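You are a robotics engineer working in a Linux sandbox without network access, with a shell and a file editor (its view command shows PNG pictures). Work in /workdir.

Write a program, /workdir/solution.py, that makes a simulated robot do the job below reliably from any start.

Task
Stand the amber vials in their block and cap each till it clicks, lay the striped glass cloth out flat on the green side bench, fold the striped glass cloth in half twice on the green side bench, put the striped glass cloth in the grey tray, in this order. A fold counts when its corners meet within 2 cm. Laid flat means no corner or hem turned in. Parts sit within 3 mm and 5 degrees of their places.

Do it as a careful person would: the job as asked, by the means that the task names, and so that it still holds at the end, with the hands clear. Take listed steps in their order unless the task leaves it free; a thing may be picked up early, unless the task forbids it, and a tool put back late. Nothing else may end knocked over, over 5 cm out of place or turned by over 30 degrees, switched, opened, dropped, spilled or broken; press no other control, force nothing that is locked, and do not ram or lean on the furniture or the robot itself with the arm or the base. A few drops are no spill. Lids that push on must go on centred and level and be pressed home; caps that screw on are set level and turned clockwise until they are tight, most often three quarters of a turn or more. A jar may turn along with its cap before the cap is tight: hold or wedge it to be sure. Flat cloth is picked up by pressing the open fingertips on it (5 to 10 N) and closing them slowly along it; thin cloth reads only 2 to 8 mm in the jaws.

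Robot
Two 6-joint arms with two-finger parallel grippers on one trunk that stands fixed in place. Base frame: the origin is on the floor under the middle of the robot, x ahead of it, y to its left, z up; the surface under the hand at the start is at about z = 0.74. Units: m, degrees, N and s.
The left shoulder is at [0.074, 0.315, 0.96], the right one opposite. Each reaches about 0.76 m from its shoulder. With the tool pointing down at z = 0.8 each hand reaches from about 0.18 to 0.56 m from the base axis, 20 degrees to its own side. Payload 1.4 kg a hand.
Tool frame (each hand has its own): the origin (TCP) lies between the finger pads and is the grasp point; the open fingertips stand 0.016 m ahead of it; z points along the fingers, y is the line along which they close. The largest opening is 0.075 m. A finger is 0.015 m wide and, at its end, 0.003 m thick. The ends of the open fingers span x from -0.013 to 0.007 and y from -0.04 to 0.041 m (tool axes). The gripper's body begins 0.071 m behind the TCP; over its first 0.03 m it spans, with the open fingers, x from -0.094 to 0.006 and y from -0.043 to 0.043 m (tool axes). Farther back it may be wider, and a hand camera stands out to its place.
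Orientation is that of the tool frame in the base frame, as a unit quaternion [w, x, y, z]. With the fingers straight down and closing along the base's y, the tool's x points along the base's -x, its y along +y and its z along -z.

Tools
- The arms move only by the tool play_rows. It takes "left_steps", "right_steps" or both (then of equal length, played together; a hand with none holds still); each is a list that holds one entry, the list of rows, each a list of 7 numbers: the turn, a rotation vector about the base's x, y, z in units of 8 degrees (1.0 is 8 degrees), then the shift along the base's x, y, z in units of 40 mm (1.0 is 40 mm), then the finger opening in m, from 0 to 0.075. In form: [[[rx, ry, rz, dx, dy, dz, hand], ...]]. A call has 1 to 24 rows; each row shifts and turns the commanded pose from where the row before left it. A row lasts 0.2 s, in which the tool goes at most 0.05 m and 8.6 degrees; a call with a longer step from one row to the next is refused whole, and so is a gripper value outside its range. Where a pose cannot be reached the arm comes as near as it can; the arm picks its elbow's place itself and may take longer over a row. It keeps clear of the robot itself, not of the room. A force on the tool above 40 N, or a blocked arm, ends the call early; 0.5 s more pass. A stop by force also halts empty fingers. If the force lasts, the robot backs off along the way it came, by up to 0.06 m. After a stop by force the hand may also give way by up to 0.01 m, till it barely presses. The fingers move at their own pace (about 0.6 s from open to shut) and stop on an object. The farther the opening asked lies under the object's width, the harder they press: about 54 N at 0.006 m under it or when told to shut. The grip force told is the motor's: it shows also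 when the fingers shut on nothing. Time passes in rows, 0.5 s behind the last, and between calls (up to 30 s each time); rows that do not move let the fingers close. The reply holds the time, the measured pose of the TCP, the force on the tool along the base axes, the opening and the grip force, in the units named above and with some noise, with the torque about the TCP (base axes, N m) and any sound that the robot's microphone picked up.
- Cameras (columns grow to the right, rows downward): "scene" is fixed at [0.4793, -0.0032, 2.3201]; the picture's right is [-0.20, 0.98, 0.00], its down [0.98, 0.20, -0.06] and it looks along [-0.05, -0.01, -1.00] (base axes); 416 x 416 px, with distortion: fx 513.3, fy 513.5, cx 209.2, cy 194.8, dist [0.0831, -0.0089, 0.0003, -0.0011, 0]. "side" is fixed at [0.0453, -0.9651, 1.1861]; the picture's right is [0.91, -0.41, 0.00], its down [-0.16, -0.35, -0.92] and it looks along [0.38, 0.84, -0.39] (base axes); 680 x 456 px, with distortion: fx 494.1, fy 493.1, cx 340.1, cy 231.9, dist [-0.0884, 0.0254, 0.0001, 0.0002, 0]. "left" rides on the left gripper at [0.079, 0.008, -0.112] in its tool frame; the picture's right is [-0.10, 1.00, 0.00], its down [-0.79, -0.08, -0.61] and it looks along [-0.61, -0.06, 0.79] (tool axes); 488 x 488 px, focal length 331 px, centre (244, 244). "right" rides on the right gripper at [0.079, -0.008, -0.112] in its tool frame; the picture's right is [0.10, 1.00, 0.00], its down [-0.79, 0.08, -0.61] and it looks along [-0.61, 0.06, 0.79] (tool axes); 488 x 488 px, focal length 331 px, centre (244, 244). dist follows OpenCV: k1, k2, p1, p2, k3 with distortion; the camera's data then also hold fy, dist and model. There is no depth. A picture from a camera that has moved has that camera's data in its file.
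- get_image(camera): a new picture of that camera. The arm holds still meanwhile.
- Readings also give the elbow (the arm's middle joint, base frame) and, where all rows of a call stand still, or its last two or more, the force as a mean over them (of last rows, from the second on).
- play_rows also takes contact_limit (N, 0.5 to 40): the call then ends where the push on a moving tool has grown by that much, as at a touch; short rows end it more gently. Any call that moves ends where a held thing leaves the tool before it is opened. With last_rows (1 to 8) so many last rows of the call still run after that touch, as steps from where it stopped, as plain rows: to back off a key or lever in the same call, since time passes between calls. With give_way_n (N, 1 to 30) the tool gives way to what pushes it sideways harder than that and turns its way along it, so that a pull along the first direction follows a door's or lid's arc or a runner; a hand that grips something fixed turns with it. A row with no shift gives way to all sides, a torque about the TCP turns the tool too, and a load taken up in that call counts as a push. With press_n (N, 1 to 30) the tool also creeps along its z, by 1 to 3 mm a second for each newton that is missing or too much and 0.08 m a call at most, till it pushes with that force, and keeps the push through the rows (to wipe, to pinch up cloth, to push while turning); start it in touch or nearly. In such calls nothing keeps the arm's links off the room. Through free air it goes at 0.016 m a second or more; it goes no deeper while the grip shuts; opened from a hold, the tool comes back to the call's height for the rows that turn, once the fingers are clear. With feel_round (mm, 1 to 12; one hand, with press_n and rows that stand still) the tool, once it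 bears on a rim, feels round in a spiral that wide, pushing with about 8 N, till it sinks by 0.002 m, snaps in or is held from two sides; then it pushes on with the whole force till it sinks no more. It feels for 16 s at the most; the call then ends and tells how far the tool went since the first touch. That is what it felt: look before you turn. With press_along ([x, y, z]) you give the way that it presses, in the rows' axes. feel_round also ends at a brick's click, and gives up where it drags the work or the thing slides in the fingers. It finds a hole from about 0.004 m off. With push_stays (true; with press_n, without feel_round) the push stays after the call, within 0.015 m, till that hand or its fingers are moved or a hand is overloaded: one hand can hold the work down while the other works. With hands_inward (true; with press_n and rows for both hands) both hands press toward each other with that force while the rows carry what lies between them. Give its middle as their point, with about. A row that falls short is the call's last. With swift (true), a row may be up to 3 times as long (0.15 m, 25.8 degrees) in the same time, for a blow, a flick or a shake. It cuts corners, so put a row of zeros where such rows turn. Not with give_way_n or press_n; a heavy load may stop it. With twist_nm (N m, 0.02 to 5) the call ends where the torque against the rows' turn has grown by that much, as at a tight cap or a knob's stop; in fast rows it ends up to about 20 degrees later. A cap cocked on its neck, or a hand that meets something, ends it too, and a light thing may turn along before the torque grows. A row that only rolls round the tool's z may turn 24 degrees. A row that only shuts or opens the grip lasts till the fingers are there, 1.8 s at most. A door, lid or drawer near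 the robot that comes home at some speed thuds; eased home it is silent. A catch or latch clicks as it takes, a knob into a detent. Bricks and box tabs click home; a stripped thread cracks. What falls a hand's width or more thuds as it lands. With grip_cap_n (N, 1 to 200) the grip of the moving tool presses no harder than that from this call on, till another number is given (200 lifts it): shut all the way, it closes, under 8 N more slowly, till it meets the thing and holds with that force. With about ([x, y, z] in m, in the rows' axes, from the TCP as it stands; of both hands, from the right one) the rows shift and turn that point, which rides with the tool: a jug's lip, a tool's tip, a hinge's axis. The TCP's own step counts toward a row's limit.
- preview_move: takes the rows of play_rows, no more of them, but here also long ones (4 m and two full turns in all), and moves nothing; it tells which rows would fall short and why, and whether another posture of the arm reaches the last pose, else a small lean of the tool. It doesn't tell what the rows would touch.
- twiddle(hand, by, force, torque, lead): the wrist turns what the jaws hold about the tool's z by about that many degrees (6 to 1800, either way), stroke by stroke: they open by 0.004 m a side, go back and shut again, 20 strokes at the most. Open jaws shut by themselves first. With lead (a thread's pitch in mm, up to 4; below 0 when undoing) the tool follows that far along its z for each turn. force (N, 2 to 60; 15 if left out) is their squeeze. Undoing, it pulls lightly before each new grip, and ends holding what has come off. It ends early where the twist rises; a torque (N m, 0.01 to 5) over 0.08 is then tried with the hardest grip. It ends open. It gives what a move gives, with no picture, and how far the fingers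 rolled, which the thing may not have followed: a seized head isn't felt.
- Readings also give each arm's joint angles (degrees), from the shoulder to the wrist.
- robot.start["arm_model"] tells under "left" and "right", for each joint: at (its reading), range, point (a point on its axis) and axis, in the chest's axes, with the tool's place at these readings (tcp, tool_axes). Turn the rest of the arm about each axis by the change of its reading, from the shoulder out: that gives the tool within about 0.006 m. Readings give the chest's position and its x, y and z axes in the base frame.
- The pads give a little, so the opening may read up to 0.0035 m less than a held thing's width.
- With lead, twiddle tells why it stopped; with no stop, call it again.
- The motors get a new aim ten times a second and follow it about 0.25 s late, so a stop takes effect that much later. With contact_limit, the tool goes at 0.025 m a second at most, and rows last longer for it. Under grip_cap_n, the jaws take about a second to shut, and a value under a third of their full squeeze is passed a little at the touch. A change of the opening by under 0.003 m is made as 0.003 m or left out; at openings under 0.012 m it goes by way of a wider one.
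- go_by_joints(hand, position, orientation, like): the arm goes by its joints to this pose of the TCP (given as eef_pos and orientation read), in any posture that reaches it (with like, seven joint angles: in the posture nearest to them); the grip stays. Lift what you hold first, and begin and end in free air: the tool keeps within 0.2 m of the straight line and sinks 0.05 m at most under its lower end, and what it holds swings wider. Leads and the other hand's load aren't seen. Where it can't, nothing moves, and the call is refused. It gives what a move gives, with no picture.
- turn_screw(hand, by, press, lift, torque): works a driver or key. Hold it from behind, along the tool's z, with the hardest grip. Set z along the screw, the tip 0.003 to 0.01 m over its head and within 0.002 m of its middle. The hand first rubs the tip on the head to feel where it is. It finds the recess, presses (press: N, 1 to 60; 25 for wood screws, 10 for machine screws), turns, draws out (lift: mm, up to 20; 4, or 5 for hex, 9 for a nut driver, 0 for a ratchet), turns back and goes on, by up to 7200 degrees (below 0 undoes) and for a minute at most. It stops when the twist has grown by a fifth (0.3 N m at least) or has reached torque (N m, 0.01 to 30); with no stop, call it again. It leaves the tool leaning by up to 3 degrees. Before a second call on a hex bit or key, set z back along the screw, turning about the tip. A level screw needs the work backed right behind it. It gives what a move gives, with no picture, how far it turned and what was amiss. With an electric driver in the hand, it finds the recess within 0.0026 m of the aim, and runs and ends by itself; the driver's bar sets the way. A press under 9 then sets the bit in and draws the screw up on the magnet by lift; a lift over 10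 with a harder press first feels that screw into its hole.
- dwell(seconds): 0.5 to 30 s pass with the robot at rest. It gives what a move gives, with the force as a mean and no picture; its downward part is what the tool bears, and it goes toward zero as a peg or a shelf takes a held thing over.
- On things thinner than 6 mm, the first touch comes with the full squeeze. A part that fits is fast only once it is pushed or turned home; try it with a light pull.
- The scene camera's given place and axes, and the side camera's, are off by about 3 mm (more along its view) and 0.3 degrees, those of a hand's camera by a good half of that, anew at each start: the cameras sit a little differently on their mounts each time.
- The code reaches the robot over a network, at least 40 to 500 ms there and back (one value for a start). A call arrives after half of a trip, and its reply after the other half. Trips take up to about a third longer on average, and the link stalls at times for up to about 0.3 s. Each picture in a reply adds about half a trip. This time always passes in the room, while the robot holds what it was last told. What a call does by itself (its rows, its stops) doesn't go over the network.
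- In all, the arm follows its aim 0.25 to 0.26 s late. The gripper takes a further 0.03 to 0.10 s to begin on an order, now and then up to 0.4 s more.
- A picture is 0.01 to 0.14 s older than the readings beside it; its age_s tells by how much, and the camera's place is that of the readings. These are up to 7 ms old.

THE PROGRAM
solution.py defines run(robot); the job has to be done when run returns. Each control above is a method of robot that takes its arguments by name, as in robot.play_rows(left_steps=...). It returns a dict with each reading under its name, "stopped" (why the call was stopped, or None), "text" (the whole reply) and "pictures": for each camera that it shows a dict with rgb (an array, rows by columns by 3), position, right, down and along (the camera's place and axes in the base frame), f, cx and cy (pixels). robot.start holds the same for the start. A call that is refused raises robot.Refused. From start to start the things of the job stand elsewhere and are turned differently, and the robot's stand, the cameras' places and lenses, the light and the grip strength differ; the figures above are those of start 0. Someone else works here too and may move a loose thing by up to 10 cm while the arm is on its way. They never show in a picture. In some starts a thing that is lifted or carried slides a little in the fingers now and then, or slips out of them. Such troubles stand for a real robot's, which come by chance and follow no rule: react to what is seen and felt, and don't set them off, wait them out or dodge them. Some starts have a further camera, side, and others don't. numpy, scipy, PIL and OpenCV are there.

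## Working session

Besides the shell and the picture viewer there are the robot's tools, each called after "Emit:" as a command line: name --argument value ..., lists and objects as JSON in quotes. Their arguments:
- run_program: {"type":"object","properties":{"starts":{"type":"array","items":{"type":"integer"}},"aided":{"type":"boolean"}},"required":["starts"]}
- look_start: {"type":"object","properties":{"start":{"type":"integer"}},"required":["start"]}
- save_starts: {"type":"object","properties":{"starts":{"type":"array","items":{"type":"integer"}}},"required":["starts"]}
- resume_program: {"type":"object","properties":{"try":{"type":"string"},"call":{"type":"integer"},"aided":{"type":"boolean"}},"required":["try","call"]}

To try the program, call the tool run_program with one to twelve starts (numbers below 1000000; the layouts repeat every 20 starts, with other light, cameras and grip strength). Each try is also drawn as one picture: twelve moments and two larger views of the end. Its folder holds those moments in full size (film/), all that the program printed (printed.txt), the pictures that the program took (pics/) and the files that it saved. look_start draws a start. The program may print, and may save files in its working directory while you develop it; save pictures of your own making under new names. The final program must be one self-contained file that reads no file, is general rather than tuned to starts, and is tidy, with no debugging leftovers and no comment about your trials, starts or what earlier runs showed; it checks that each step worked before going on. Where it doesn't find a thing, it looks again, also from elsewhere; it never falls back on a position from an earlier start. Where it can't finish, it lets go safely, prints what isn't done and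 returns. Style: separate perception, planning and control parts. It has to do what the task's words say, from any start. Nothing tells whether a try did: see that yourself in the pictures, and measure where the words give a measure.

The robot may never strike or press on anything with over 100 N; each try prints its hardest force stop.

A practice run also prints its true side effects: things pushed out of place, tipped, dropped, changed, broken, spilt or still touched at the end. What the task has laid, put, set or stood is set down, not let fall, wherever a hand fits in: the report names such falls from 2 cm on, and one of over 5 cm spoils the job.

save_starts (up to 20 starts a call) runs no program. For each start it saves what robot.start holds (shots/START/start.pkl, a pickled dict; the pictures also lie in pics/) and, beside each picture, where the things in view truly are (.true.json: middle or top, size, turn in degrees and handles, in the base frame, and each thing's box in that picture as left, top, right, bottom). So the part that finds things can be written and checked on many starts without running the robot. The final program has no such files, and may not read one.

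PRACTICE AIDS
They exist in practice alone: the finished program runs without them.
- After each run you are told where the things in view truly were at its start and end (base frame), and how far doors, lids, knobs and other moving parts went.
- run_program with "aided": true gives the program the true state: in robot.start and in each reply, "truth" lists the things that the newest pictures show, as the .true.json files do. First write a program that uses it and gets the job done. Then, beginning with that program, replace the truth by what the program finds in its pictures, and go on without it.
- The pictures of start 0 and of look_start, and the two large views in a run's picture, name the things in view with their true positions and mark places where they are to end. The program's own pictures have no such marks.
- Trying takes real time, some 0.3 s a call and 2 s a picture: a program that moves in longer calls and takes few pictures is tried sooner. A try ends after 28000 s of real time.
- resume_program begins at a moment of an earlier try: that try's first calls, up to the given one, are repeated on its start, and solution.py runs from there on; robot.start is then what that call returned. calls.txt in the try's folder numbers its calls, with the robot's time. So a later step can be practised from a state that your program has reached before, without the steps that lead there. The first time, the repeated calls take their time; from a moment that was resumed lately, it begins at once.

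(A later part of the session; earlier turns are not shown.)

```bash
cd /workdir; cat src/c_uplan.py
```

```text
# =====================================================================================================
# Planning: holding cloth. A place is (x, y, z, heading, tilt, roll) of a hand's fingertips.
# =====================================================================================================

TIP = vec(0.003, 0.0, 0.016)
AHEAD, LEFT = vec(1, 0, 0), vec(0, 1, 0)
SIDE = {"left": 1.0, "right": -1.0}
MOST_TWIST, PINCH_TILT, CLEAN_CORNER = 108.0, 18.0, 0.77


def other(hand):
    return HANDS[1 - HANDS.index(hand)]


def shifted(place, by):
    return place + np.r_[by, 0, 0, 0]


def least_angle(model, tips, axes_at, least, most):
    """The angle nearest to zero at which the arm reaches all these tips with these axes, or None."""
    def reached(angle):
        R = axes_at(angle)
        return all(model.margin(tip - R @ TIP, R) > 4 for tip in tips)

    good = next((angle for angle in sorted(range(least, most + 1, 5), key=abs) if reached(angle)), None)
    if good:
        bad = good - 5 * np.sign(good)
        for _ in range(4):
            good, bad = ((good + bad) / 2, bad) if reached((good + bad) / 2) else (good, (good + bad) / 2)
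    return good


def bench_place(model, point, heading, tilt=PINCH_TILT, roll=0.0):
    """The place on this point with a tilt as near to the wished one as the arm reaches, or None."""
    tips = [at_height(point + out * direction(model.radial(point)), BENCH_Z + up) for out, up in ((0.012, 0.02), (-0.015, -0.004))]
    extra = least_angle(model, tips, lambda angle: tool_axes(heading, tilt + angle, roll), -45, int(50 - tilt))
    return None if extra is None else vec(*point[:3], heading, tilt + extra, roll)


def nearest_heading(model, point, heading):
    """The heading or its opposite, whichever twists the wrist less."""
    return model.radial(point) + wrap(2 * (heading - model.radial(point))) / 2


def leaning(model, tip, axes):
    """The pose with the fingertips here and these axes, but leaning away from the arm's base as far as it must."""
    axis = np.cross(direction(model.radial(tip)), UP)

    def axes_at(angle):
        return rot(np.radians(angle) * axis) @ axes

    angle = least_angle(model, [tip], axes_at, -40, 45 if tip[2] < BENCH_Z + 0.04 else 100)
    return None if angle is None else (tip - axes_at(angle) @ TIP, axes_at(angle))


def carry_pose(model, place):
    return leaning(model, place[:3], tool_axes(*place[3:]))


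def moved(model, pose, by):
    """The pose shifted by so much, leaning if it must."""
    p, R = pose
    return leaning(model, p + R @ TIP + by, R) or (p + by, R)


def turned(model, point, heading, tilt=0.0):
    """The place at this point whose heading is as near to the given one as the wrist allows."""
    radial = model.radial(point)
    return vec(*point, radial + np.clip(heading - radial, -MOST_TWIST, MOST_TWIST), tilt, 0)


def reachable(model, places):
    return all(carry_pose(model, place) is not None for a, b in zip(places, places[1:]) for place in np.linspace(a, b, 4))


def plan_carry(model, start, stops, counts):
    """Poses from the start pose through the places, with so many rows from each to the next; None if out of reach."""
    places = np.vstack([np.linspace(a, b, count + 1)[1:] for a, b, count in zip(stops, stops[1:], counts)])
    poses = [carry_pose(model, place) for place in np.vstack([stops[0], places])]
    if any(pose is None for pose in poses):
        return None
    first = rotvec(start[1] @ poses[0][1].T)
    fade = min(1 + np.degrees(norm(first)) / 5, len(places))
    axes = [rot(first * max(1 - row / fade, 0)) @ R for row, (_, R) in enumerate(poses)][1:]
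    return [(place[:3] - R @ TIP, R) for place, R in zip(places, axes)]


def plan_pinch(model, room, point, wish, turn=0.0):
    """(cost, place) for a pinch at the point that closes about across the wished heading and is then turned by so much."""
    cloud, best = hand_cloud(model, 0.06), (np.inf, None)
    for change, flip in ((change, flip) for change in sorted(range(-90, 91, 15), key=abs) for flip in (0, 180)):
        twist = wrap(wish + change + flip - model.radial(point))
        cost = (change / 30) ** 2 + abs(twist) / 300 + max(abs(twist) - 100, abs(twist + turn) - 100, 0) / 20
        place = bench_place(model, point, model.radial(point) + twist) if cost < best[0] else None
        if place is not None and point[0] - 0.022 * abs(direction(place[3])[1]) > room.wall - BENCH_DEPTH + 0.003:
            gap = room.clearance(point + (cloud - TIP) @ tool_axes(*place[3:]).T)
            cost += abs(place[4] - PINCH_TILT) / 25 + (place[4] < 10) + (3 * max(1 - gap / 0.01, 0)) ** 2
            best = (cost, place) if cost < best[0] else best
    return best


class Nip:
    """A grip on both layers at an edge: one fingertip pins them, and the other sweeps the edge up against it."""

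    def __init__(self, model, edge, inward):
        self.wide, self.depth = OPT["nip"], OPT["nip"] - OPT["margin"]
        heading, self.sweep = bearing(inward) - 90, (self.wide / 2 + 0.005) * inward
        middle, roll = edge + (self.depth - self.wide / 2) * inward + 0.001 * UP, np.degrees(0.0025 / self.wide)
        places = [bench_place(model, point, heading, roll=roll) for point in (middle, middle + self.sweep)]
        self.place = None if any(place is None for place in places) else vec(*middle, *max(places, key=lambda place: place[4])[3:])


class Stroke:
    """Smooths a corner: one fingertip skims outward over it and comes down near its end, the other follows."""

    RUN_UP = 0.04

    def __init__(self, model, room, end, way):
        self.way, self.place, least, self.wide = way, None, 12.0, OPT["span"]
        last, cloud = end - (self.wide / 2 + 0.0015) * way, hand_cloud(model, self.wide)
        for heading in (model.radial(last) + wrap(bearing(way) + turn - model.radial(last)) for turn in (90, -90)):
            places = [bench_place(model, point, heading, 8.0) for point in (last, last - self.RUN_UP * way)]
            if all(place is not None for place in places):
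                tilt = max((place[4] for place in places), key=lambda tilt: abs(tilt - 8.0))
                gap = room.clearance(last + (cloud - TIP) @ tool_axes(heading, tilt).T)
                cost = abs(tilt - 8.0) / 10 + abs(heading - model.radial(last)) / 100 + (4 * max(1 - gap / 0.01, 0)) ** 2
                if cost < least:
                    self.place, least = vec(*last, heading, tilt, 0), cost


class Scoop:
    """A flat grip on a crease: the hand lies on its side, and the lower fingertip goes under the crease's bulge."""

    WIDE, RUN_UP = 0.045, 0.028

    def __init__(self, model, edge, inward):
        heading, self.inward = bearing(inward) - 90, inward
        self.ROLL, self.UNDER = OPT['roll'], OPT['under']
        self.half = (self.WIDE / 2 + 0.003) * tool_axes(heading, 0, self.ROLL)[:, 1]
        self.place = bench_place(model, edge + self.UNDER * inward + self.half, heading, 0.0, self.ROLL)


def plan_slide(model, mark, handle, heading, goal):
    """(share, poses) for sliding a landmark by this point of it toward the goal: all the way if one grip reaches, else half."""
    for share in (1.0, 0.5):
        steps = np.linspace(mark.pose, mark.pose + share * (goal - mark.pose), 9)
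        turn = nearest_heading(model, steps[4], heading + np.degrees(steps[4, 2])) - np.degrees(steps[4, 2])
        for tilt in sorted(range(-15, 46, 5), key=abs):
            poses = [exact_pose(vec(*mark.placed(handle, (*step, 0)), np.degrees(step[2]) + turn, tilt, 0)) for step in steps]
            if min(model.margin(p + z * UP, R) for p, R in poses for z in (0, 0.07)) > 3:
                return share, poses
    return 0.0, None


def plan_turnover(start, end):
    """Places for carrying an end of the cloth over onto the other end, the fingers coming to point back at the crease."""
    return [start + share * (end - start) + (0, 0, height, 0, 0, -roll) for share, height, roll in OPT["path"]]


def plan_trail(model, side, heading, edge, low):
    """Places for drawing hanging cloth to the hand's own side, on a gentle slope down to this height and then a little lower."""
    end = vec(max(edge + 0.3, 0.53), 0.31 * side, BENCH_Z)
    for back in np.arange(0.22, -0.1, -0.02):
        way = end - vec(max(edge + 0.06, 0.3), -back * side, BENCH_Z)
        path = [turned(model, end - rest * unit(way) + height * UP, heading) for rest, height in
                ((norm(way), 0.585), (norm(way) - 0.04, 0.585), (0.08, low), (0, low - 0.1))]
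        if reachable(model, [shifted(path[0], 0.02 * UP)] + path):
            break
    return path


def plan_stow(tray):
    """Places for drawing the folded cloth by its crease over the tray's rim and along its floor."""
    return [vec(*tray.placed((along, -0.004, BENCH_Z + height)), np.degrees(tray.pose[2]) - 90, 0, roll) for along, height, roll in
            ((0.24, OPT["over"], 42), (0.1, OPT["over"], 42), (-0.06, 0.04, 32), (-0.11, 0.018, 25))]


def plan_lay(end, way, top, run, lean=0.0):
    """Places for laying what hangs from this height, as the fingertips go so far along the way to the end.

    The path is shallowest where the cloth touches down, so that its hem trails and does not curl under."""
    roll = lean * np.sign(np.cross(way, direction(end[3]))[2])
    return [shifted(end, height * UP - back * way) + (0, 0, 0, 0, 0, share * roll) for back, height, share in
            ((run, top, 0), (0.55 * run + 0.014, 0.64 * top + 0.01, 0), (0.03, 0.027, 0.9), (0, 0.008 + 0.0002 * lean, 1))]


def exact_pose(place):
    R = tool_axes(*place[3:])
    return place[:3] - R @ TIP, R


def arm_gap(models, places):
    """The least distance between the two arms with the fingertips at these places or close over them."""
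    gaps = []
    for height in (0.0, 0.06):
        left, right = (models[h].balls(*exact_pose(shifted(places[h], height * UP))) for h in HANDS)
        gaps.append((np.linalg.norm(left[:, None, :3] - right[:, :3], axis=2) - left[:, 3:] - right[:, 3]).min())
    return min(gaps)


# =====================================================================================================
# Planning: where to take the cloth next in order to spread it
# =====================================================================================================

class Grasp:
    """Tips of the cloth to be pinched, {hand: tip}. For a long edge, side is 1 if the cloth lies beyond it, else -1."""

    def __init__(self, merit, tips, side=0):
        self.merit, self.tips, self.side = merit, tips, side

    def turn(self, hand):
        """How far the hand must turn, after the pinch, for the cloth to hang untwisted toward the other hand."""
        tip = self.tips[hand]
        across = self.tips[other(hand)].point - tip.point if self.side else tip.inward
        return wrap(-90 * SIDE[hand] - bearing(tip.long if self.side and tip.is_corner() and tip.long @ across > 0 else across))


def tip_pairs(seen):
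    return [dict(left=a, right=b) for a in seen.tips for b in seen.tips if a.point[1] - b.point[1] > 0.2]


def edge_grasps(seen):
    """The long edges that show: by two like corners, or by a corner and the tip toward which its hem runs."""
    for tips in tip_pairs(seen):
        corner, end = sorted(tips.values(), key=lambda tip: -tip.match)
        way, length = unit(end.point - corner.point), norm(end.point - corner.point)
        if not corner.is_corner() or not 0.28 < length < 0.505:
            continue
        across = np.cross(unit(tips["left"].point - tips["right"].point), UP)
        side = np.sign((corner.short - corner.long * (corner.short @ way)) @ across)
        hem = max(seen.shows_hem(corner.point, end.point, side * across),
                  seen.shows_hem(corner.point, corner.point + 0.33 * corner.long, corner.short) - 0.2)
        askew = np.degrees(np.arccos(np.clip(corner.long @ way, -1, 1)))
        if end.is_corner() and end.red_hem == corner.red_hem and end.long @ way < 0 and askew < 60 and hem > 0.1:
            yield Grasp(0.4 + corner.match + 3 * end.match + hem / 2 - 5 * min(abs(length - CLOTH_LENGTH), 0.05), tips, side)
        elif end.match < 0.8 and askew < 25 and hem > 0.4 and length > 0.34:
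            yield Grasp(corner.match + hem - 5 * abs(length - CLOTH_LENGTH) - askew / 50, tips, side)


def single_grasps(seen, models):
    """Single tips: corners first, then those that stick out far."""
    middle = seen.cells.mean(axis=0)
    return [Grasp(3 * norm(tip.point - middle) + 2 * max(tip.match, 0), {hand: tip})
            for tip in seen.tips for hand in [min(HANDS, key=lambda hand: models[hand].distance(tip.point))]]


def unfolding_grasps(quad):
    """For a cloth that lies folded, the free corners of its top layer."""
    left, right = (min(quad.seen.tips, key=lambda tip: norm(tip.point - corner)) for corner in quad.corners[[3, 2]])
    return [Grasp(0, dict(left=left, right=right), -1)] * quad.is_folded(1) + [Grasp(0, dict(left=left))] * quad.is_folded(2)


def handy_grasps(seen, models):
    """Any places along the outline, the better the nearer they are to the middle of a hand's reach."""
    tips = [Tip(seen, number) for number in range(0, len(seen.outline), 30)]
    return [Grasp(-10 * norm(tip.point - models[hand].middle), {hand: tip}) for tip in tips for hand in HANDS]


class SpreadPlan:
    """Chooses the grasps that take the cloth from a heap to a diagonal, to a long edge, and by its edges till it lies flat."""

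    def __init__(self, models):
        self.models, self.shunned = models, []
        self.widest, self.stale, self.misses, self.steps = 0.0, 0, 0, 0
        self.open_looks, self.free, self.flawed, self.wide = 0, np.zeros(4), np.zeros(4), None

    def is_done(self, quad):
        """Whether the cloth lies flat. The longer it has been worked on, the less sharply its corners need show."""
        self.open_looks += quad.is_open()
        self.flawed = np.where(self.free, 1.5, self.flawed) * (quad.matches < CLEAN_CORNER) * quad.is_open()
        self.free = np.zeros(4)
        return quad.is_flat(np.interp(self.open_looks, (2, 7), (CLEAN_CORNER, 0.55)))

    def stuck_corner(self, quad):
        """The number of a corner that stays turned in although it has hung free, or None."""
        number = int(np.argmin(np.where(self.flawed >= 1, quad.matches, 2)))
        if self.flawed[number] < 1 or np.sort(quad.matches)[2] < 0.55:
            return None
        self.flawed[number] -= 0.5 + (self.flawed[number] < 1.2)
        return number

    def best_of(self, grasps, room):
        """(grasp, {hand: place}) for the best of the grasps that the hands can make, or None."""
        def worth(grasp):
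            return grasp.merit - sum(norm(tip.point - point) < 0.025 for tip in grasp.tips.values() for point in self.shunned) / 2

        best = (-np.inf, None)
        for grasp in sorted(grasps, key=worth, reverse=True)[:8]:
            if worth(grasp) > best[0]:
                plans = {hand: plan_pinch(self.models[hand], room, tip.point + 0.62 * self.wide * tip.inward, bearing(tip.inward),
                                          grasp.turn(hand)) for hand, tip in grasp.tips.items()}
                places, cost = {hand: plan[1] for hand, plan in plans.items()}, sum(plan[0] for plan in plans.values())
                if cost < 25 and (len(places) == 1 or arm_gap(self.models, places) > 0.012) and worth(grasp) - cost / 15 > best[0]:
                    best = (worth(grasp) - cost / 15, (grasp, places))
        return best[1]

    def choose(self, quad, room):
        """(grasp, {hand: place}) for the next step, or None. Sets how wide the fingers are to open."""
        seen, fresh = quad.seen, self.steps == self.misses
        self.widest, self.stale = max(self.widest, seen.area), 0 if seen.area > self.widest + 0.04 else self.stale + 1
        self.steps, self.wide = self.steps + 1, OPT["top"] + 0.006 * self.misses
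        choice = self.best_of(unfolding_grasps(quad), room) if fresh and self.misses < 2 else None
        if choice is not None:
            return choice
        self.wide = 0.045 + 0.012 * (self.misses % 3)
        edges = [grasp for grasp in edge_grasps(seen) if self.stale < (9 if seen.area > 0.88 else 4 if grasp.merit > 2 else 3)]
        for grasps in (edges, single_grasps(seen, self.models), handy_grasps(seen, self.models)):
            choice = choice or self.best_of(grasps, room)
        return choice

    def worked(self, grasp, trailed):
        self.widest, self.misses, self.shunned, self.free = self.widest * abs(grasp.side), 0, [], vec(-1, -1, 1, 1) * trailed > 0

    def failed(self, grasp):
        self.misses, self.shunned = self.misses + 1, self.shunned + [tip.point for tip in grasp.tips.values()]
```

```bash
cd /workdir; cat src/b_ucloth.py; cat dev/x_log.py dev/e32.py dev/mk.sh
```

```text
# =====================================================================================================
# Perception: the cloth
# =====================================================================================================

CLOTH_LENGTH, CLOTH_WIDTH, STRIPE_WIDTH, STRIPE_PITCH = 0.474, 0.336, 0.009, 0.056
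VIAL_TOP = BLOCK_TOP + 0.04


def heap_posts(views, survey):
    """The crumpled cloth as posts: the largest patch where no picture shows the bare bench or a landmark."""
    near, y = survey.bench.pose[0], survey.block.pose[1]
    plan = Plan((near + 0.01, y - 0.7), (near + BENCH_DEPTH - 0.01, y + 0.1), 0.008)
    levels = np.array([greenness(view, plan.pixels(view, BENCH_Z + 0.004)) for view in views])
    mask = np.any(levels < 0.4, axis=0) & ~np.any(levels > 0.6, axis=0)
    mask &= ~survey.block.covers(plan.xy, BLOCK_SIZE, 0.015) & ~survey.tray.covers(plan.xy, TRAY_SIZE, 0.02)
    depth = ndimage.distance_transform_edt(largest(ndimage.binary_opening(mask, iterations=2))) * plan.cell
    return [(*plan.xy[i, j], 0.004, BENCH_Z + min(1.2 * depth[i, j], 0.07)) for i, j in np.argwhere(depth > 0)
            if depth[i, j] < 0.02 or i % 2 == j % 2 == 0]


def shows_cloth(view, in_tray):
    """Per pixel, 1 on the cloth and 0 on the green bench and on dark things; the tray differs by its cool colour."""
    levels = [1 - view.green / view.bench_green, view.light - view.bench_light + 1.7]
    return np.clip(np.min(levels + [(view.red + view.amber + 0.05) / 0.1] * in_tray, axis=0), 0, 1)


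def prism(points, top):
    return np.array([at_height(point, z) for point in points for z in (BENCH_Z, top)])


def hide_vials(view, block):
    for centre in block.placed(hole_centres()):
        view.hide(prism(circle(CAP.radius, 8)[0] + centre, VIAL_TOP), 2)


def without_landmarks(view, survey, hide_tray=True):
    """The picture with the block, the vials and the tray marked as telling nothing."""
    view = copy.copy(view)
    view.clear = view.clear.copy()
    hide_vials(view, survey.block)
    view.hide(prism(survey.block.placed(rectangle(BLOCK_SIZE, 0, 1.0, 0)[0]), BLOCK_TOP), 2)
    if hide_tray:
        view.hide(prism(survey.tray.placed(rectangle(TRAY_SIZE, 0, 1.0, 0.008)[0]), TRAY_TOP), 2)
    return view


def edge_offset(view, point, inward):
    """How far inward of this point an edge of the cloth lies that runs across that way, or 0 if it does not show."""
    steps = np.arange(-0.035, 0.035, 0.0005)
    pixels = view.project(point + 0.004 * UP + steps[:, None] * inward + np.arange(-0.07, 0.07, 0.004)[:, None, None] * np.cross(inward, UP))
    cloth, clear = sample(shows_cloth(view, False), pixels) > 0.5, sample(view.clear, pixels) > 0.99
    edges = [steps[k] for k, line in zip(cloth.argmax(axis=1), clear) if k >= 6 and line[k - 6:k + 6].all()]
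    note("  edges", np.round(np.array(edges) * 1e3).astype(int).tolist())
    return np.median(edges) if len(edges) > 5 else 0.0


class ClothMap:
    """The cloth seen from above, pieced together from pictures."""

    def __init__(self, views, survey, in_tray=False):
        self.survey, self.in_tray, near = survey, in_tray, survey.bench.pose[0]
        plan = self.plan = Plan((near + 0.002, max(survey.ends[0], -0.8)), (near + BENCH_DEPTH - 0.01, min(survey.ends[1], 0.8)), 0.002)
        z, weights, layers = BENCH_Z + (0.008 if in_tray else 0.002), [], []
        for view in (without_landmarks(view, survey, not in_tray) for view in views):
            inside = cv2.distanceTransform(np.pad(view.clear, 1).astype(np.uint8), cv2.DIST_L2, 3)[1:-1, 1:-1]
            images = np.dstack([inside, shows_cloth(view, in_tray), view.red]).astype(np.float32)
            seen = cv2.remap(images, plan.pixels(view, z).astype(np.float32), None, cv2.INTER_LINEAR)
            height, spread = view.position[2] - z, np.sum((plan.xy - view.position[:2]) ** 2, axis=-1)
            weights.append(np.clip(seen[..., 0] / 15 - 0.07, 0, 1) ** 2 * height ** 6 / (height ** 2 + spread) ** 5)
            layers.append(np.moveaxis(seen[..., 1:], -1, 0))
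        weights, layers = np.array(weights), np.array(layers)
        self.known = weights.max(axis=0) > 0
        self.cover, self.red = np.sum(weights[:, None] * layers, axis=0) / np.maximum(weights.sum(axis=0), 1e-12)
        solid = ndimage.binary_dilation(ndimage.binary_erosion(self.cover > 0.5, iterations=3), iterations=10)
        labels, count = ndimage.label(ndimage.binary_opening(solid & (self.cover > 0.5)))
        striped = np.bincount(labels[self.red > 0.25], minlength=count + 2)[1:]
        self.mask = ndimage.binary_fill_holes(labels == striped.argmax() + 1) & (striped.max() > 60)
        self.cells = np.pad(plan.xy[self.mask], ((0, 0), (0, 1)), constant_values=BENCH_Z)
        self.area = len(self.cells) * plan.cell ** 2 / (CLOTH_LENGTH * CLOTH_WIDTH)
        rims = cv2.findContours(self.mask.astype(np.uint8), cv2.RETR_EXTERNAL, cv2.CHAIN_APPROX_NONE)[0]
        self.outline = np.array([plan.point(index[::-1]) for rim in rims for index in rim[:, 0]]).reshape(-1, 3)

    def at(self, layer, points):
        return ndimage.map_coordinates(layer.astype(np.float32), self.plan.index(points).T, order=1)

    def found(self):
        return self.area > 0.03

    def unseen_rim(self):
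        """The points of the outline beyond which the pictures show nothing."""
        rim, survey = self.outline, self.survey
        beside = survey.tray.covers(rim, TRAY_SIZE, 0.02) & (not self.in_tray) | survey.block.covers(rim, BLOCK_SIZE, 0.025)
        return rim[(self.at(ndimage.binary_dilation(~self.known, iterations=2), rim) > 0.5) & ~beside]

    def inward(self, point, radius=0.05):
        """The direction from a point of the outline into the cloth."""
        return unit(self.cells[np.linalg.norm(self.cells - point, axis=1) < radius].mean(axis=0) - point)

    @cached_property
    def tips(self):
        """The places where the outline turns sharply outward or touches its hull."""
        rim = self.outline
        back, on = (unit_rows(np.roll(rim, shift, axis=0) - rim) for shift in (11, -11))
        hollow = self.at(self.mask, rim + 0.008 * unit_rows(back + on)) < 0.5
        sharpness = np.sum(back * on, axis=1) - 2 * hollow + np.linspace(0, 1e-6, len(rim))
        numbers = list(np.nonzero((sharpness > -0.7) & (sharpness == ndimage.maximum_filter1d(sharpness, 25, mode="wrap")))[0])
        for point in cv2.approxPolyDP(cv2.convexHull(rim[:, :2].astype(np.float32)), 0.008, True)[:, 0]:
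            distances = np.linalg.norm(rim[:, :2] - point, axis=1)
            numbers += [distances.argmin()] * bool(distances[numbers].min(initial=1.0) > 0.03)
        return [Tip(self, number) for number in numbers]

    @cached_property
    def stripes(self):
        """The points that lie on stripes, and the stripes' bearings there."""
        slope = np.gradient(ndimage.gaussian_filter(np.clip(self.red, 0, 0.6), 1.0))
        doubled = ndimage.gaussian_filter((slope[0] + 1j * slope[1]) ** 2, 2.5)
        on = self.mask & (self.red > 0.25)
        return self.cells[on[self.mask]], np.degrees(np.angle(-doubled[on])) / 2

    def shows_hem(self, start, end, inward):
        """How much of the strip along this line has only stripes that run along it, as beside a long edge on top."""
        (points, bearings), length = self.stripes, norm(end - start)
        share, depth = (points - start) @ (end - start) / length ** 2, (points - start) @ inward
        parallel, strip = np.abs(wrap(2 * (bearings - bearing(end - start)))) < 50, (depth > -0.015) & (depth < 0.08)
        one_stripe = STRIPE_WIDTH * 0.14 * length / self.plan.cell ** 2
        good, bad = (np.histogram(share[strip & which], 6, (0.08, 0.92))[0] / one_stripe for which in (parallel, ~parallel))
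        return np.mean((good > 0.45) & (bad < np.maximum(0.35, 0.6 * good))) - 0.5 * bad.mean()

    def upper_hem_holder(self):
        """For a cloth laid doubled along a diagonal from left to right: the hand to which the upper long hem runs."""
        return "right" if self.found() and np.sin(np.radians(2 * self.stripes[1])).sum() > 0 else "left"

    def end_of_upper_hem(self, start):
        """The open corner of the upper layer whose long hem comes from this point, or None."""
        corners = [tip for tip in (self.tips if self.found() else []) if tip.is_corner() and norm(start - tip.point) > 0.33
                   and tip.long @ unit(start - tip.point) > 0.9 and np.cos(np.radians(2 * (self.stripes[1] - bearing(tip.long)))).sum() > 0]
        return max(corners, key=lambda tip: tip.match, default=None)

    def span(self, point, way, reach=0.35):
        """How far back and how far on the line through a point of the cloth stays on it."""
        steps = np.arange(-reach, reach, 0.0005)
        cover = np.where(ndimage.binary_erosion(self.mask, iterations=2), 1, self.cover)
        return steps[np.nonzero(largest(self.at(cover, point + steps[:, None] * way) > 0.5) | (np.abs(steps) < 0.0004))[0][[0, -1]]]


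class Tip:
    """A place where the outline sticks out, and how well it matches a corner of the cloth that lies open."""

    def __init__(self, seen, number):
        rim = np.roll(seen.outline, -number, axis=0)
        self.point, self.inward, self.match = rim[0], seen.inward(rim[0]), 0.0
        self.long = self.short = self.red_hem = None
        legs = [part[:np.argmax(far > 0.055)][4:] for part in (rim, rim[::-1]) for far in [np.linalg.norm(part - rim[0], axis=1)]]
        if min(map(len, legs)) < 8:
            return
        middles = [leg.mean(axis=0) for leg in legs]
        ways = [unit(np.linalg.svd(leg - middle)[2][0]) for leg, middle in zip(legs, middles)]
        ways = [way * np.sign(way @ (middle - rim[0])) for way, middle in zip(ways, middles)]
        skew = abs(np.degrees(np.arcsin(np.clip(ways[0] @ ways[1], -1, 1))))
        if skew > 35 or unit(ways[0] + ways[1]) @ self.inward < 0.5:
            return
        vertex = middles[0] + ways[0] * np.linalg.lstsq(np.column_stack([ways[0], -ways[1]]), middles[1] - middles[0], rcond=None)[0][0]
        crooked = max(np.std(np.cross(leg, way)[:, 2]) for leg, way in zip(legs, ways))
        u, v = (grid.reshape(-1, 1) for grid in np.meshgrid(np.arange(0.006, 0.056, 0.004), np.arange(0.002, 0.072, 0.002)))
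        fits = []
        for long, red_hem, shift in np.ndindex(2, 2, 3):
            first = (STRIPE_PITCH - STRIPE_WIDTH / 2, STRIPE_WIDTH / 2)[red_hem] + 0.003 * (shift - 1)
            stripes = np.exp(-(((v[:, 0] - first + STRIPE_PITCH / 2) % STRIPE_PITCH - STRIPE_PITCH / 2) / 0.005) ** 2) * (red_hem | (v[:, 0] > 0.02))
            red = np.clip(seen.at(seen.red, vertex + u * ways[long] + v * ways[1 - long]), 0.1, 0.5)
            fits.append((np.corrcoef(stripes, red + 1e-9 * u[:, 0])[0, 1], long, red_hem))
        likeness, long, red_hem = max(fits)
        self.long, self.short, self.red_hem = ways[long], ways[1 - long], bool(red_hem)
        self.match = likeness - max(skew - 10, 0) / 100 - 100 * max(crooked - 0.0012, 0) - 25 * max(norm(vertex - rim[0]) - 0.005, 0)
        if self.is_corner():
            self.inward = unit(self.long + self.short)

    def is_corner(self):
        return self.match > 0.55


class Quad:
    """The cloth's outline as four corners: near left, near right, far right and far left."""

    def __init__(self, seen):
        self.seen, rim = seen, seen.outline
        points, bearings = seen.stripes
        turn = np.degrees(np.angle(np.exp(4j * np.radians(bearings)).sum())) / 4
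        self.ahead, self.left = direction(turn), direction(turn + 90)
        self.stripes_across = np.mean(np.abs(wrap(2 * (bearings - turn))) > 90) > 0.5
        numbers = [int(np.argmax(rim @ direction(turn + angle))) for angle in (135, 225, 315, 45)]
        self.corners = rim[numbers]
        self.centre = self.corners.mean(axis=0)
        self.sides = np.linalg.norm(np.roll(self.corners, -1, axis=0) - self.corners, axis=1)
        self.size = np.ptp(rim @ self.ahead), np.ptp(rim @ self.left)
        self.matches = np.array([max((tip.match for tip in seen.tips if norm(tip.point - corner) < 0.015), default=0.0)
                                 for corner in self.corners])
        chords = self.corners[:, :2].astype(np.float32)
        offsets = np.array([-cv2.pointPolygonTest(chords, (float(x), float(y)), True) for x, y, _ in rim])
        self.bulge, self.dent = offsets.max(), -offsets.min()

    def end(self, side, ahead=0.0):
        """The point of the left (1) or right (-1) end so far ahead of its middle, and the way inward from there."""
        near, far = self.corners[[0, 3] if side > 0 else [1, 2]]
        inward = unit(np.cross(near - far, UP)) * -side
        points = (near + far) / 2 + 0.03 * inward + (ahead + np.linspace(-0.02, 0.02, 5))[:, None] * unit(far - near)
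        return points[2] + np.median([self.seen.span(point, inward)[0] for point in points]) * inward, inward

    def hem_middle(self, side):
        """As end, for the open cloth. The middle is found by the stripe that runs beside it, away from the red hem."""
        seen, (point, inward) = self.seen, self.end(side)
        to_red_hem = np.sign((seen.stripes[0].mean(axis=0) - self.centre) @ self.ahead) * self.ahead
        line = point + np.arange(-0.028, 0.02, 0.0005)[:, None] * to_red_hem
        red = np.mean([seen.at(seen.red, line + depth * inward) for depth in (0.014, 0.02, 0.026)], axis=0)
        return line[ndimage.gaussian_filter1d(red, 5).argmax()] + STRIPE_WIDTH / 2 * to_red_hem, inward

    def true_corner(self, number):
        """Where this corner ought to lie, and the way out to it."""
        across, along, opposite = self.corners[[3 - number, number ^ 1, number ^ 2]]
        long, short = unit(across - opposite), unit(along - opposite)
        ideal, outward = across + along - opposite, unit(long + short)
        inside = ideal - 0.08 * outward
        rim = inside + self.seen.span(inside, outward)[1] * outward
        return (self.corners[number] if self.matches[number] > 0.7 else rim + np.clip((ideal - rim) @ outward, 0.008, 0.025) * outward), outward

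    def is_open(self):
        """Whether most of the cloth lies open, its long side from left to right."""
        return self.seen.area > 0.88 and self.stripes_across

    def is_flat(self, least_match):
        short = np.abs(self.sides - np.tile((CLOTH_LENGTH, CLOTH_WIDTH), 2)) / np.tile((0.025, 0.02), 2)
        return self.seen.area > 0.94 and short.max() < 1 and self.matches.min() > least_match and self.bulge < 0.015 and self.dent < 0.02

    def is_folded(self, times):
        """Whether the outline is roughly that of the cloth folded in half so many times."""
        excess = np.array(self.size) - (CLOTH_WIDTH / 2, CLOTH_LENGTH / times)
        return bool(self.stripes_across and -0.04 < excess.min() and excess.max() < 0.06 and self.seen.area > 0.4 / times)

    def mismatch(self, times):
        """How far the outline is from that of a fold whose corners meet; up to 1 they do."""
        seen, centre = self.seen, self.centre
        (right, left), (near, far) = seen.span(centre, self.left), seen.span(centre, self.ahead)
        depths = np.array([np.ptp(seen.span(centre + along * self.left, self.ahead)) for along in np.linspace(right + 0.02, left - 0.02, 5)])
        ends = np.array([seen.span(centre + along * self.ahead, self.left) for along in np.linspace(near + 0.02, far - 0.02, 3)])
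        depth, length, least_match = ((0.166, 0.477, 0.8), (0.174, 0.237, 0.6))[times - 1]
        note("  measures", np.round(depths * 1e3), np.round(np.ptp(ends, axis=1) * 1e3), np.round((ends[2] - ends[0]) * 1e3), np.round(np.array(self.size) * 1e3), np.round(self.matches, 2), round(self.bulge * 1e3))
        return max(np.abs(depths - depth).max() / 0.008, np.abs(np.ptp(ends, axis=1) - length).max() / 0.008,
                   np.abs(ends[2] - ends[0]).max() / (0.007 * times), (np.array(self.size) - (depth, length)).max() / 0.01,
                   (1 - self.matches[2:].min()) / (1 - least_match), self.bulge / 0.015)


import pickle, time, json
np.set_printoptions(precision=4, suppress=True, linewidth=160)
_LOG=open('note.txt','w')
def note(*a):
    print(*a,file=_LOG); _LOG.flush()
class Log:
    def __init__(s,robot):
        s.r=robot; s.Refused=robot.Refused; s.start=robot.start; s.log=[('start',{},s.slim(robot.start))]; s.n=0; s.truth=robot.start.get('truth'); s.t0=time.time()
    def slim(s,r):
        r=dict(r); r['pictures']={c:{k:v for k,v in p.items() if k!='rgb'} for c,p in r.get('pictures',{}).items()}; return r
    def __getattr__(s,n):
        def f(**k):
            t=time.time()
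            r=getattr(s.r,n)(**k); r['real']=time.time()-t; s.log.append((n,k,s.slim(r))); s.n+=1
            if r.get('truth'): s.truth=r['truth']
            ex={a:b for a,b in r.items() if not (a.startswith(('left_','right_','chest','stopped in')) or 'allow a turn' in a or a in('text','t','truth','pictures','real','taken')) and b is not None}
            if ex: note('   #%d t=%s %s'%(s.n,r.get('t'),n),ex)
            return r
        return f
    def save(s):
        pickle.dump(s.log,open('log.pkl','wb')); note('real time',time.time()-s.t0)
    def thing(s,name): return [t for t in s.truth if name in t['name']]
_DBG=[]; _R=[]
def dbg(view,things,name,mark=None):
    im=view.rgb[:,:,::-1].copy(); im[view.clear==0]=im[view.clear==0]*0.7+(40,0,0); k=2
    im=cv2.resize(im,None,fx=k,fy=k,interpolation=cv2.INTER_CUBIC); px=[]
    for K,f,a in things: px+=list(view.project(f+K.outline(view.position-f-0.5*K.height*a,a)[0]))
    if mark is not None: px+=list(view.project(mark.outline(view)[1]))
    for q in px: cv2.circle(im,tuple(int(round(v)) for v in np.clip((q+0.5)*k-0.5,-99,1999)),1,(0,255,255),-1)
    cv2.imwrite('d%03d_%s.png'%(_R[0].n,name),im[60:620,200:760])
def truth_near(p):
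    t=[t for t in (_R[0].truth or []) if 'centre' in t]
    if not t: return ''
    t=sorted(t,key=lambda t:norm(np.array(t['centre'])-p))[:2]
    return [(a['name'][:7],np.round((np.array(a['centre'])-p)*1e3).astype(int).tolist()[:2],a.get('foot_top_z'),a.get('tilt')) for a in t if norm((np.array(a['centre'])-p)[:2])<0.02]
def run(robot):
    R=Log(robot); _R.append(R)
    try: go(R)
    except Exception:
        import traceback; note(traceback.format_exc()); print(traceback.format_exc()[-300:])
    finally: R.save()
def cloth_truth():
    c=_R[0].thing('cloth') if _R[0].truth else []
    return (np.array(c[0]['own_corners']),c[0]) if c else (None,None)
def tell(tag):
    C,c=cloth_truth()
    if C is None: return note('T',tag,'#',_R[0].n)
    d=lambda i,j:int(norm(C[i]-C[j])*1e3)
    note('T',tag,'#',_R[0].n,'t',_R[0].log[-1][2].get('t'),str(np.round(C*1e3).astype(int).tolist()).replace(' ',''),c['lies_open'],'top',c['top_z'],'d01,32,03,12,02,13',d(0,1),d(3,2),d(0,3),d(1,2),d(0,2),d(1,3))
def truth(tag,cam='side'):
    R=_R[0]
    if not R.truth: return
    if cam is None: R.get_image(camera='scene'); return tell(tag)
    for k in {cam,'side'}:
        if k in R.start['pictures']: cv2.imwrite('s%03d_%s_%s.png'%(R.n,tag.split()[0],k),R.get_image(camera=k)['pictures'][k]['rgb'][:,:,::-1])
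    if 'side' not in R.start['pictures']: R.get_image(camera='scene')
    tell(tag)
_LAST={}
def mosaic(views,plan,z=.742):
    ws=[];ims=[]
    for v in views:
        px=plan.pixels(v,z).astype(np.float32); ins=cv2.remap(cv2.distanceTransform(np.pad(v.clear,1).astype(np.uint8),cv2.DIST_L2,3)[1:-1,1:-1],px,None,cv2.INTER_LINEAR)
        h=v.position[2]-z; sp=np.sum((plan.xy-v.position[:2])**2,-1); ws.append((np.clip(ins/15-.07,0,1)**2*h**6/(h*h+sp)**5)**4+1e-20); ims.append(cv2.remap(v.rgb[:,:,::-1].copy(),px,None,cv2.INTER_CUBIC))
    ws=np.array(ws); return ((ws[...,None]*np.array(ims)).sum(0)/ws.sum(0)[...,None]).astype(np.uint8)
def show(m,tag,views):
    c=(m.outline.max(0)+m.outline.min(0))/2 if len(m.outline) else vec(.45,0,0); plan=Plan(c[:2]-(.25,.325),c[:2]+(.25,.325),.001); im=mosaic(views,plan)[:500,:650].copy()
    f=lambda p:tuple(np.clip(plan.index(p)[::-1],-99,1999).astype(int).tolist()); C,c=cloth_truth()
    for k,p in enumerate([] if C is None else C): cv2.circle(im,f(p),9,(0,255,255) if k in(1,2) else (255,0,255),1)
    cv2.putText(im,'%d:%d %.2f'%(START,_R[0].n,m.area),(4,24),0,.8,(0,255,255),2)
    _LAST.update(im=im,f=f,name='m%04d.jpg'%_R[0].n); cv2.imwrite(_LAST['name'],im); tell(tag)
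    S=m.survey; _LOOKS.append(dict(n=_R[0].n,ns=[v.n for v in views],C=C,tray=S.tray.pose.copy(),block=S.block.pose.copy(),open=c and c['lies_open'])); pickle.dump(_LOOKS,open('looks.pkl','wb'))
_LOOKS=[]
_picture=Arms.picture
def _numbered(s,*a,**k):
    v=_picture(s,*a,**k); v.n=_R[0].n; return v
Arms.picture=_numbered
def mark_places(places):
    for h,p in places.items(): cv2.line(_LAST['im'],*[_LAST['f'](p[:3]+k*.025*direction(p[3]+90)) for k in (1,-1)],(255,80,0),2)
    cv2.imwrite(_LAST['name'],_LAST['im'])
def tell_quad(q,edges=()):
    note('Q %.2f'%q.seen.area,np.round(q.sides*1e3),np.round(q.matches,2),'%.0f %.0f'%(q.bulge*1e3,q.dent*1e3),'flat' if q.is_flat() else '')
def vary(*a): pass
import os
START=int(os.getcwd().split('start')[-1].split('_')[0]) if 'start' in os.getcwd() else 0
def closed(*a): pass

def closeup(C,hand,point,tag):
    pose=gaze(C.models[hand],point,.25,-C.models[hand].radial(point),0,120)
    if pose is None: return
    C.tips.go({hand:pose}); v=C.arms.picture(hand); plan=Plan(point[:2]-.11,point[:2]+.11,.0005); im=mosaic([v],plan)[:436,:436].copy(); T,c=cloth_truth()
    for k,p in enumerate([] if T is None else T): cv2.circle(im,tuple(np.clip(plan.index(p)[::-1],-99,1999).astype(int).tolist()),14,(0,255,255) if k in(1,2) else (255,0,255),1)
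    cv2.drawMarker(im,(220,220),(255,80,0),0,10); cv2.putText(im,'%d:%d %s'%(START,_R[0].n,tag),(4,24),0,.8,(0,255,255),2); cv2.imwrite('c%04d.jpg'%_R[0].n,im); tell('close-'+tag)

def hanging(view,survey,spot):
    im=view.rgb[:,:,::-1].copy(); T,c=cloth_truth(); s=sight_of_tip(view,survey,spot); P=lambda p:tuple(np.clip(view.project(p),-99,999).astype(int).tolist())
    for k,p in enumerate([] if T is None else T): cv2.circle(im,P(p),7,(0,255,255) if k in(1,2) else (255,0,255),1)
    if s is not None: cv2.drawMarker(im,P(s),(255,80,0),0,14)
    cv2.imwrite('h%04d.jpg'%_R[0].n,im); tell('hanging')
import traceback
RNG=np.random.default_rng(START)
class Late(Exception): pass
def now(): return [l[2]['t'] for l in _R[0].log if l[2].get('t') is not None][-1]
LIMIT=[1700]
def vary(tag,g):
    if tag=='stow':
        r,d=[(58.,0.),(58.,.008),(42.,.016)][START%3]; OPT.update(roll=r,drift=d); return note('STOW',r,d)
    if tag in ('fold_lengthwise','fold_across'): return note({'fold_across':'FOLD 2'}.get(tag,'FOLD 1'))
    if now()>LIMIT[0]: raise Late()
    if tag=='iron': return note('IRON',g)
    note('V',tag,dict(side=int(g.side),merit=round(float(g.merit),1),m=[round(float(t.match),2) for t in g.tips.values()]))
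def tell_quad(q): note('Q %.2f'%q.seen.area,np.round(q.sides*1e3),np.round(q.matches,2),'%.0f %.0f'%(q.bulge*1e3,q.dent*1e3),'flat' if q.is_flat(.8) else '')
_done=SpreadPlan.is_done
def is_done(self,quad):
    _done(self,quad); return quad.is_flat(np.interp(self.open_looks,(1,3,5),(.75,.6,.2))) or quad.is_open() and now()>LIMIT[0]-60
SpreadPlan.is_done=is_done
def go(R):
    W=Workplace(R); W.calibrate(); V=VialWork(W); V.run(); note('VIALS',V.filled,V.unclicked,now())
    C=ClothWork(W); C.TIME_ALLOWED=1e5; OPT['slack']=5.0; LIMIT[0]=now()+520; crashes=0
    try:
        while now()<LIMIT[0]-150:
            note('CYCLE',now())
            try: C.attempt(C.work_through)
            except Late: raise
            except Exception:
                note('CRASH',traceback.format_exc()); crashes+=1
                if crashes>3: break
                C.let_go()
            note('DONE',[int(v) for v in C.done.values()])
            if C.done[C.STEPS[3]]: break
    except Late: pass
#!/bin/bash
# mk.sh exp [rundir]: builds solution.py for an experiment
cd /workdir
cat src/a_geom.py src/b_cam.py src/b_survey.py src/b_things.py $(ls src/b_u*.py src/[c-e]_*.py 2>/dev/null) dev/x_log.py > solution.py
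if [ -n "$2" ]; then python3 - "$2" >> solution.py <<'PY'
import pickle,sys
s=pickle.load(open(sys.argv[1]+'/log.pkl','rb'))[0][2]
print('START0=',repr(pickle.dumps(s)))
PY
fi
cat dev/$1.py >> solution.py
python3 -m py_compile solution.py
```

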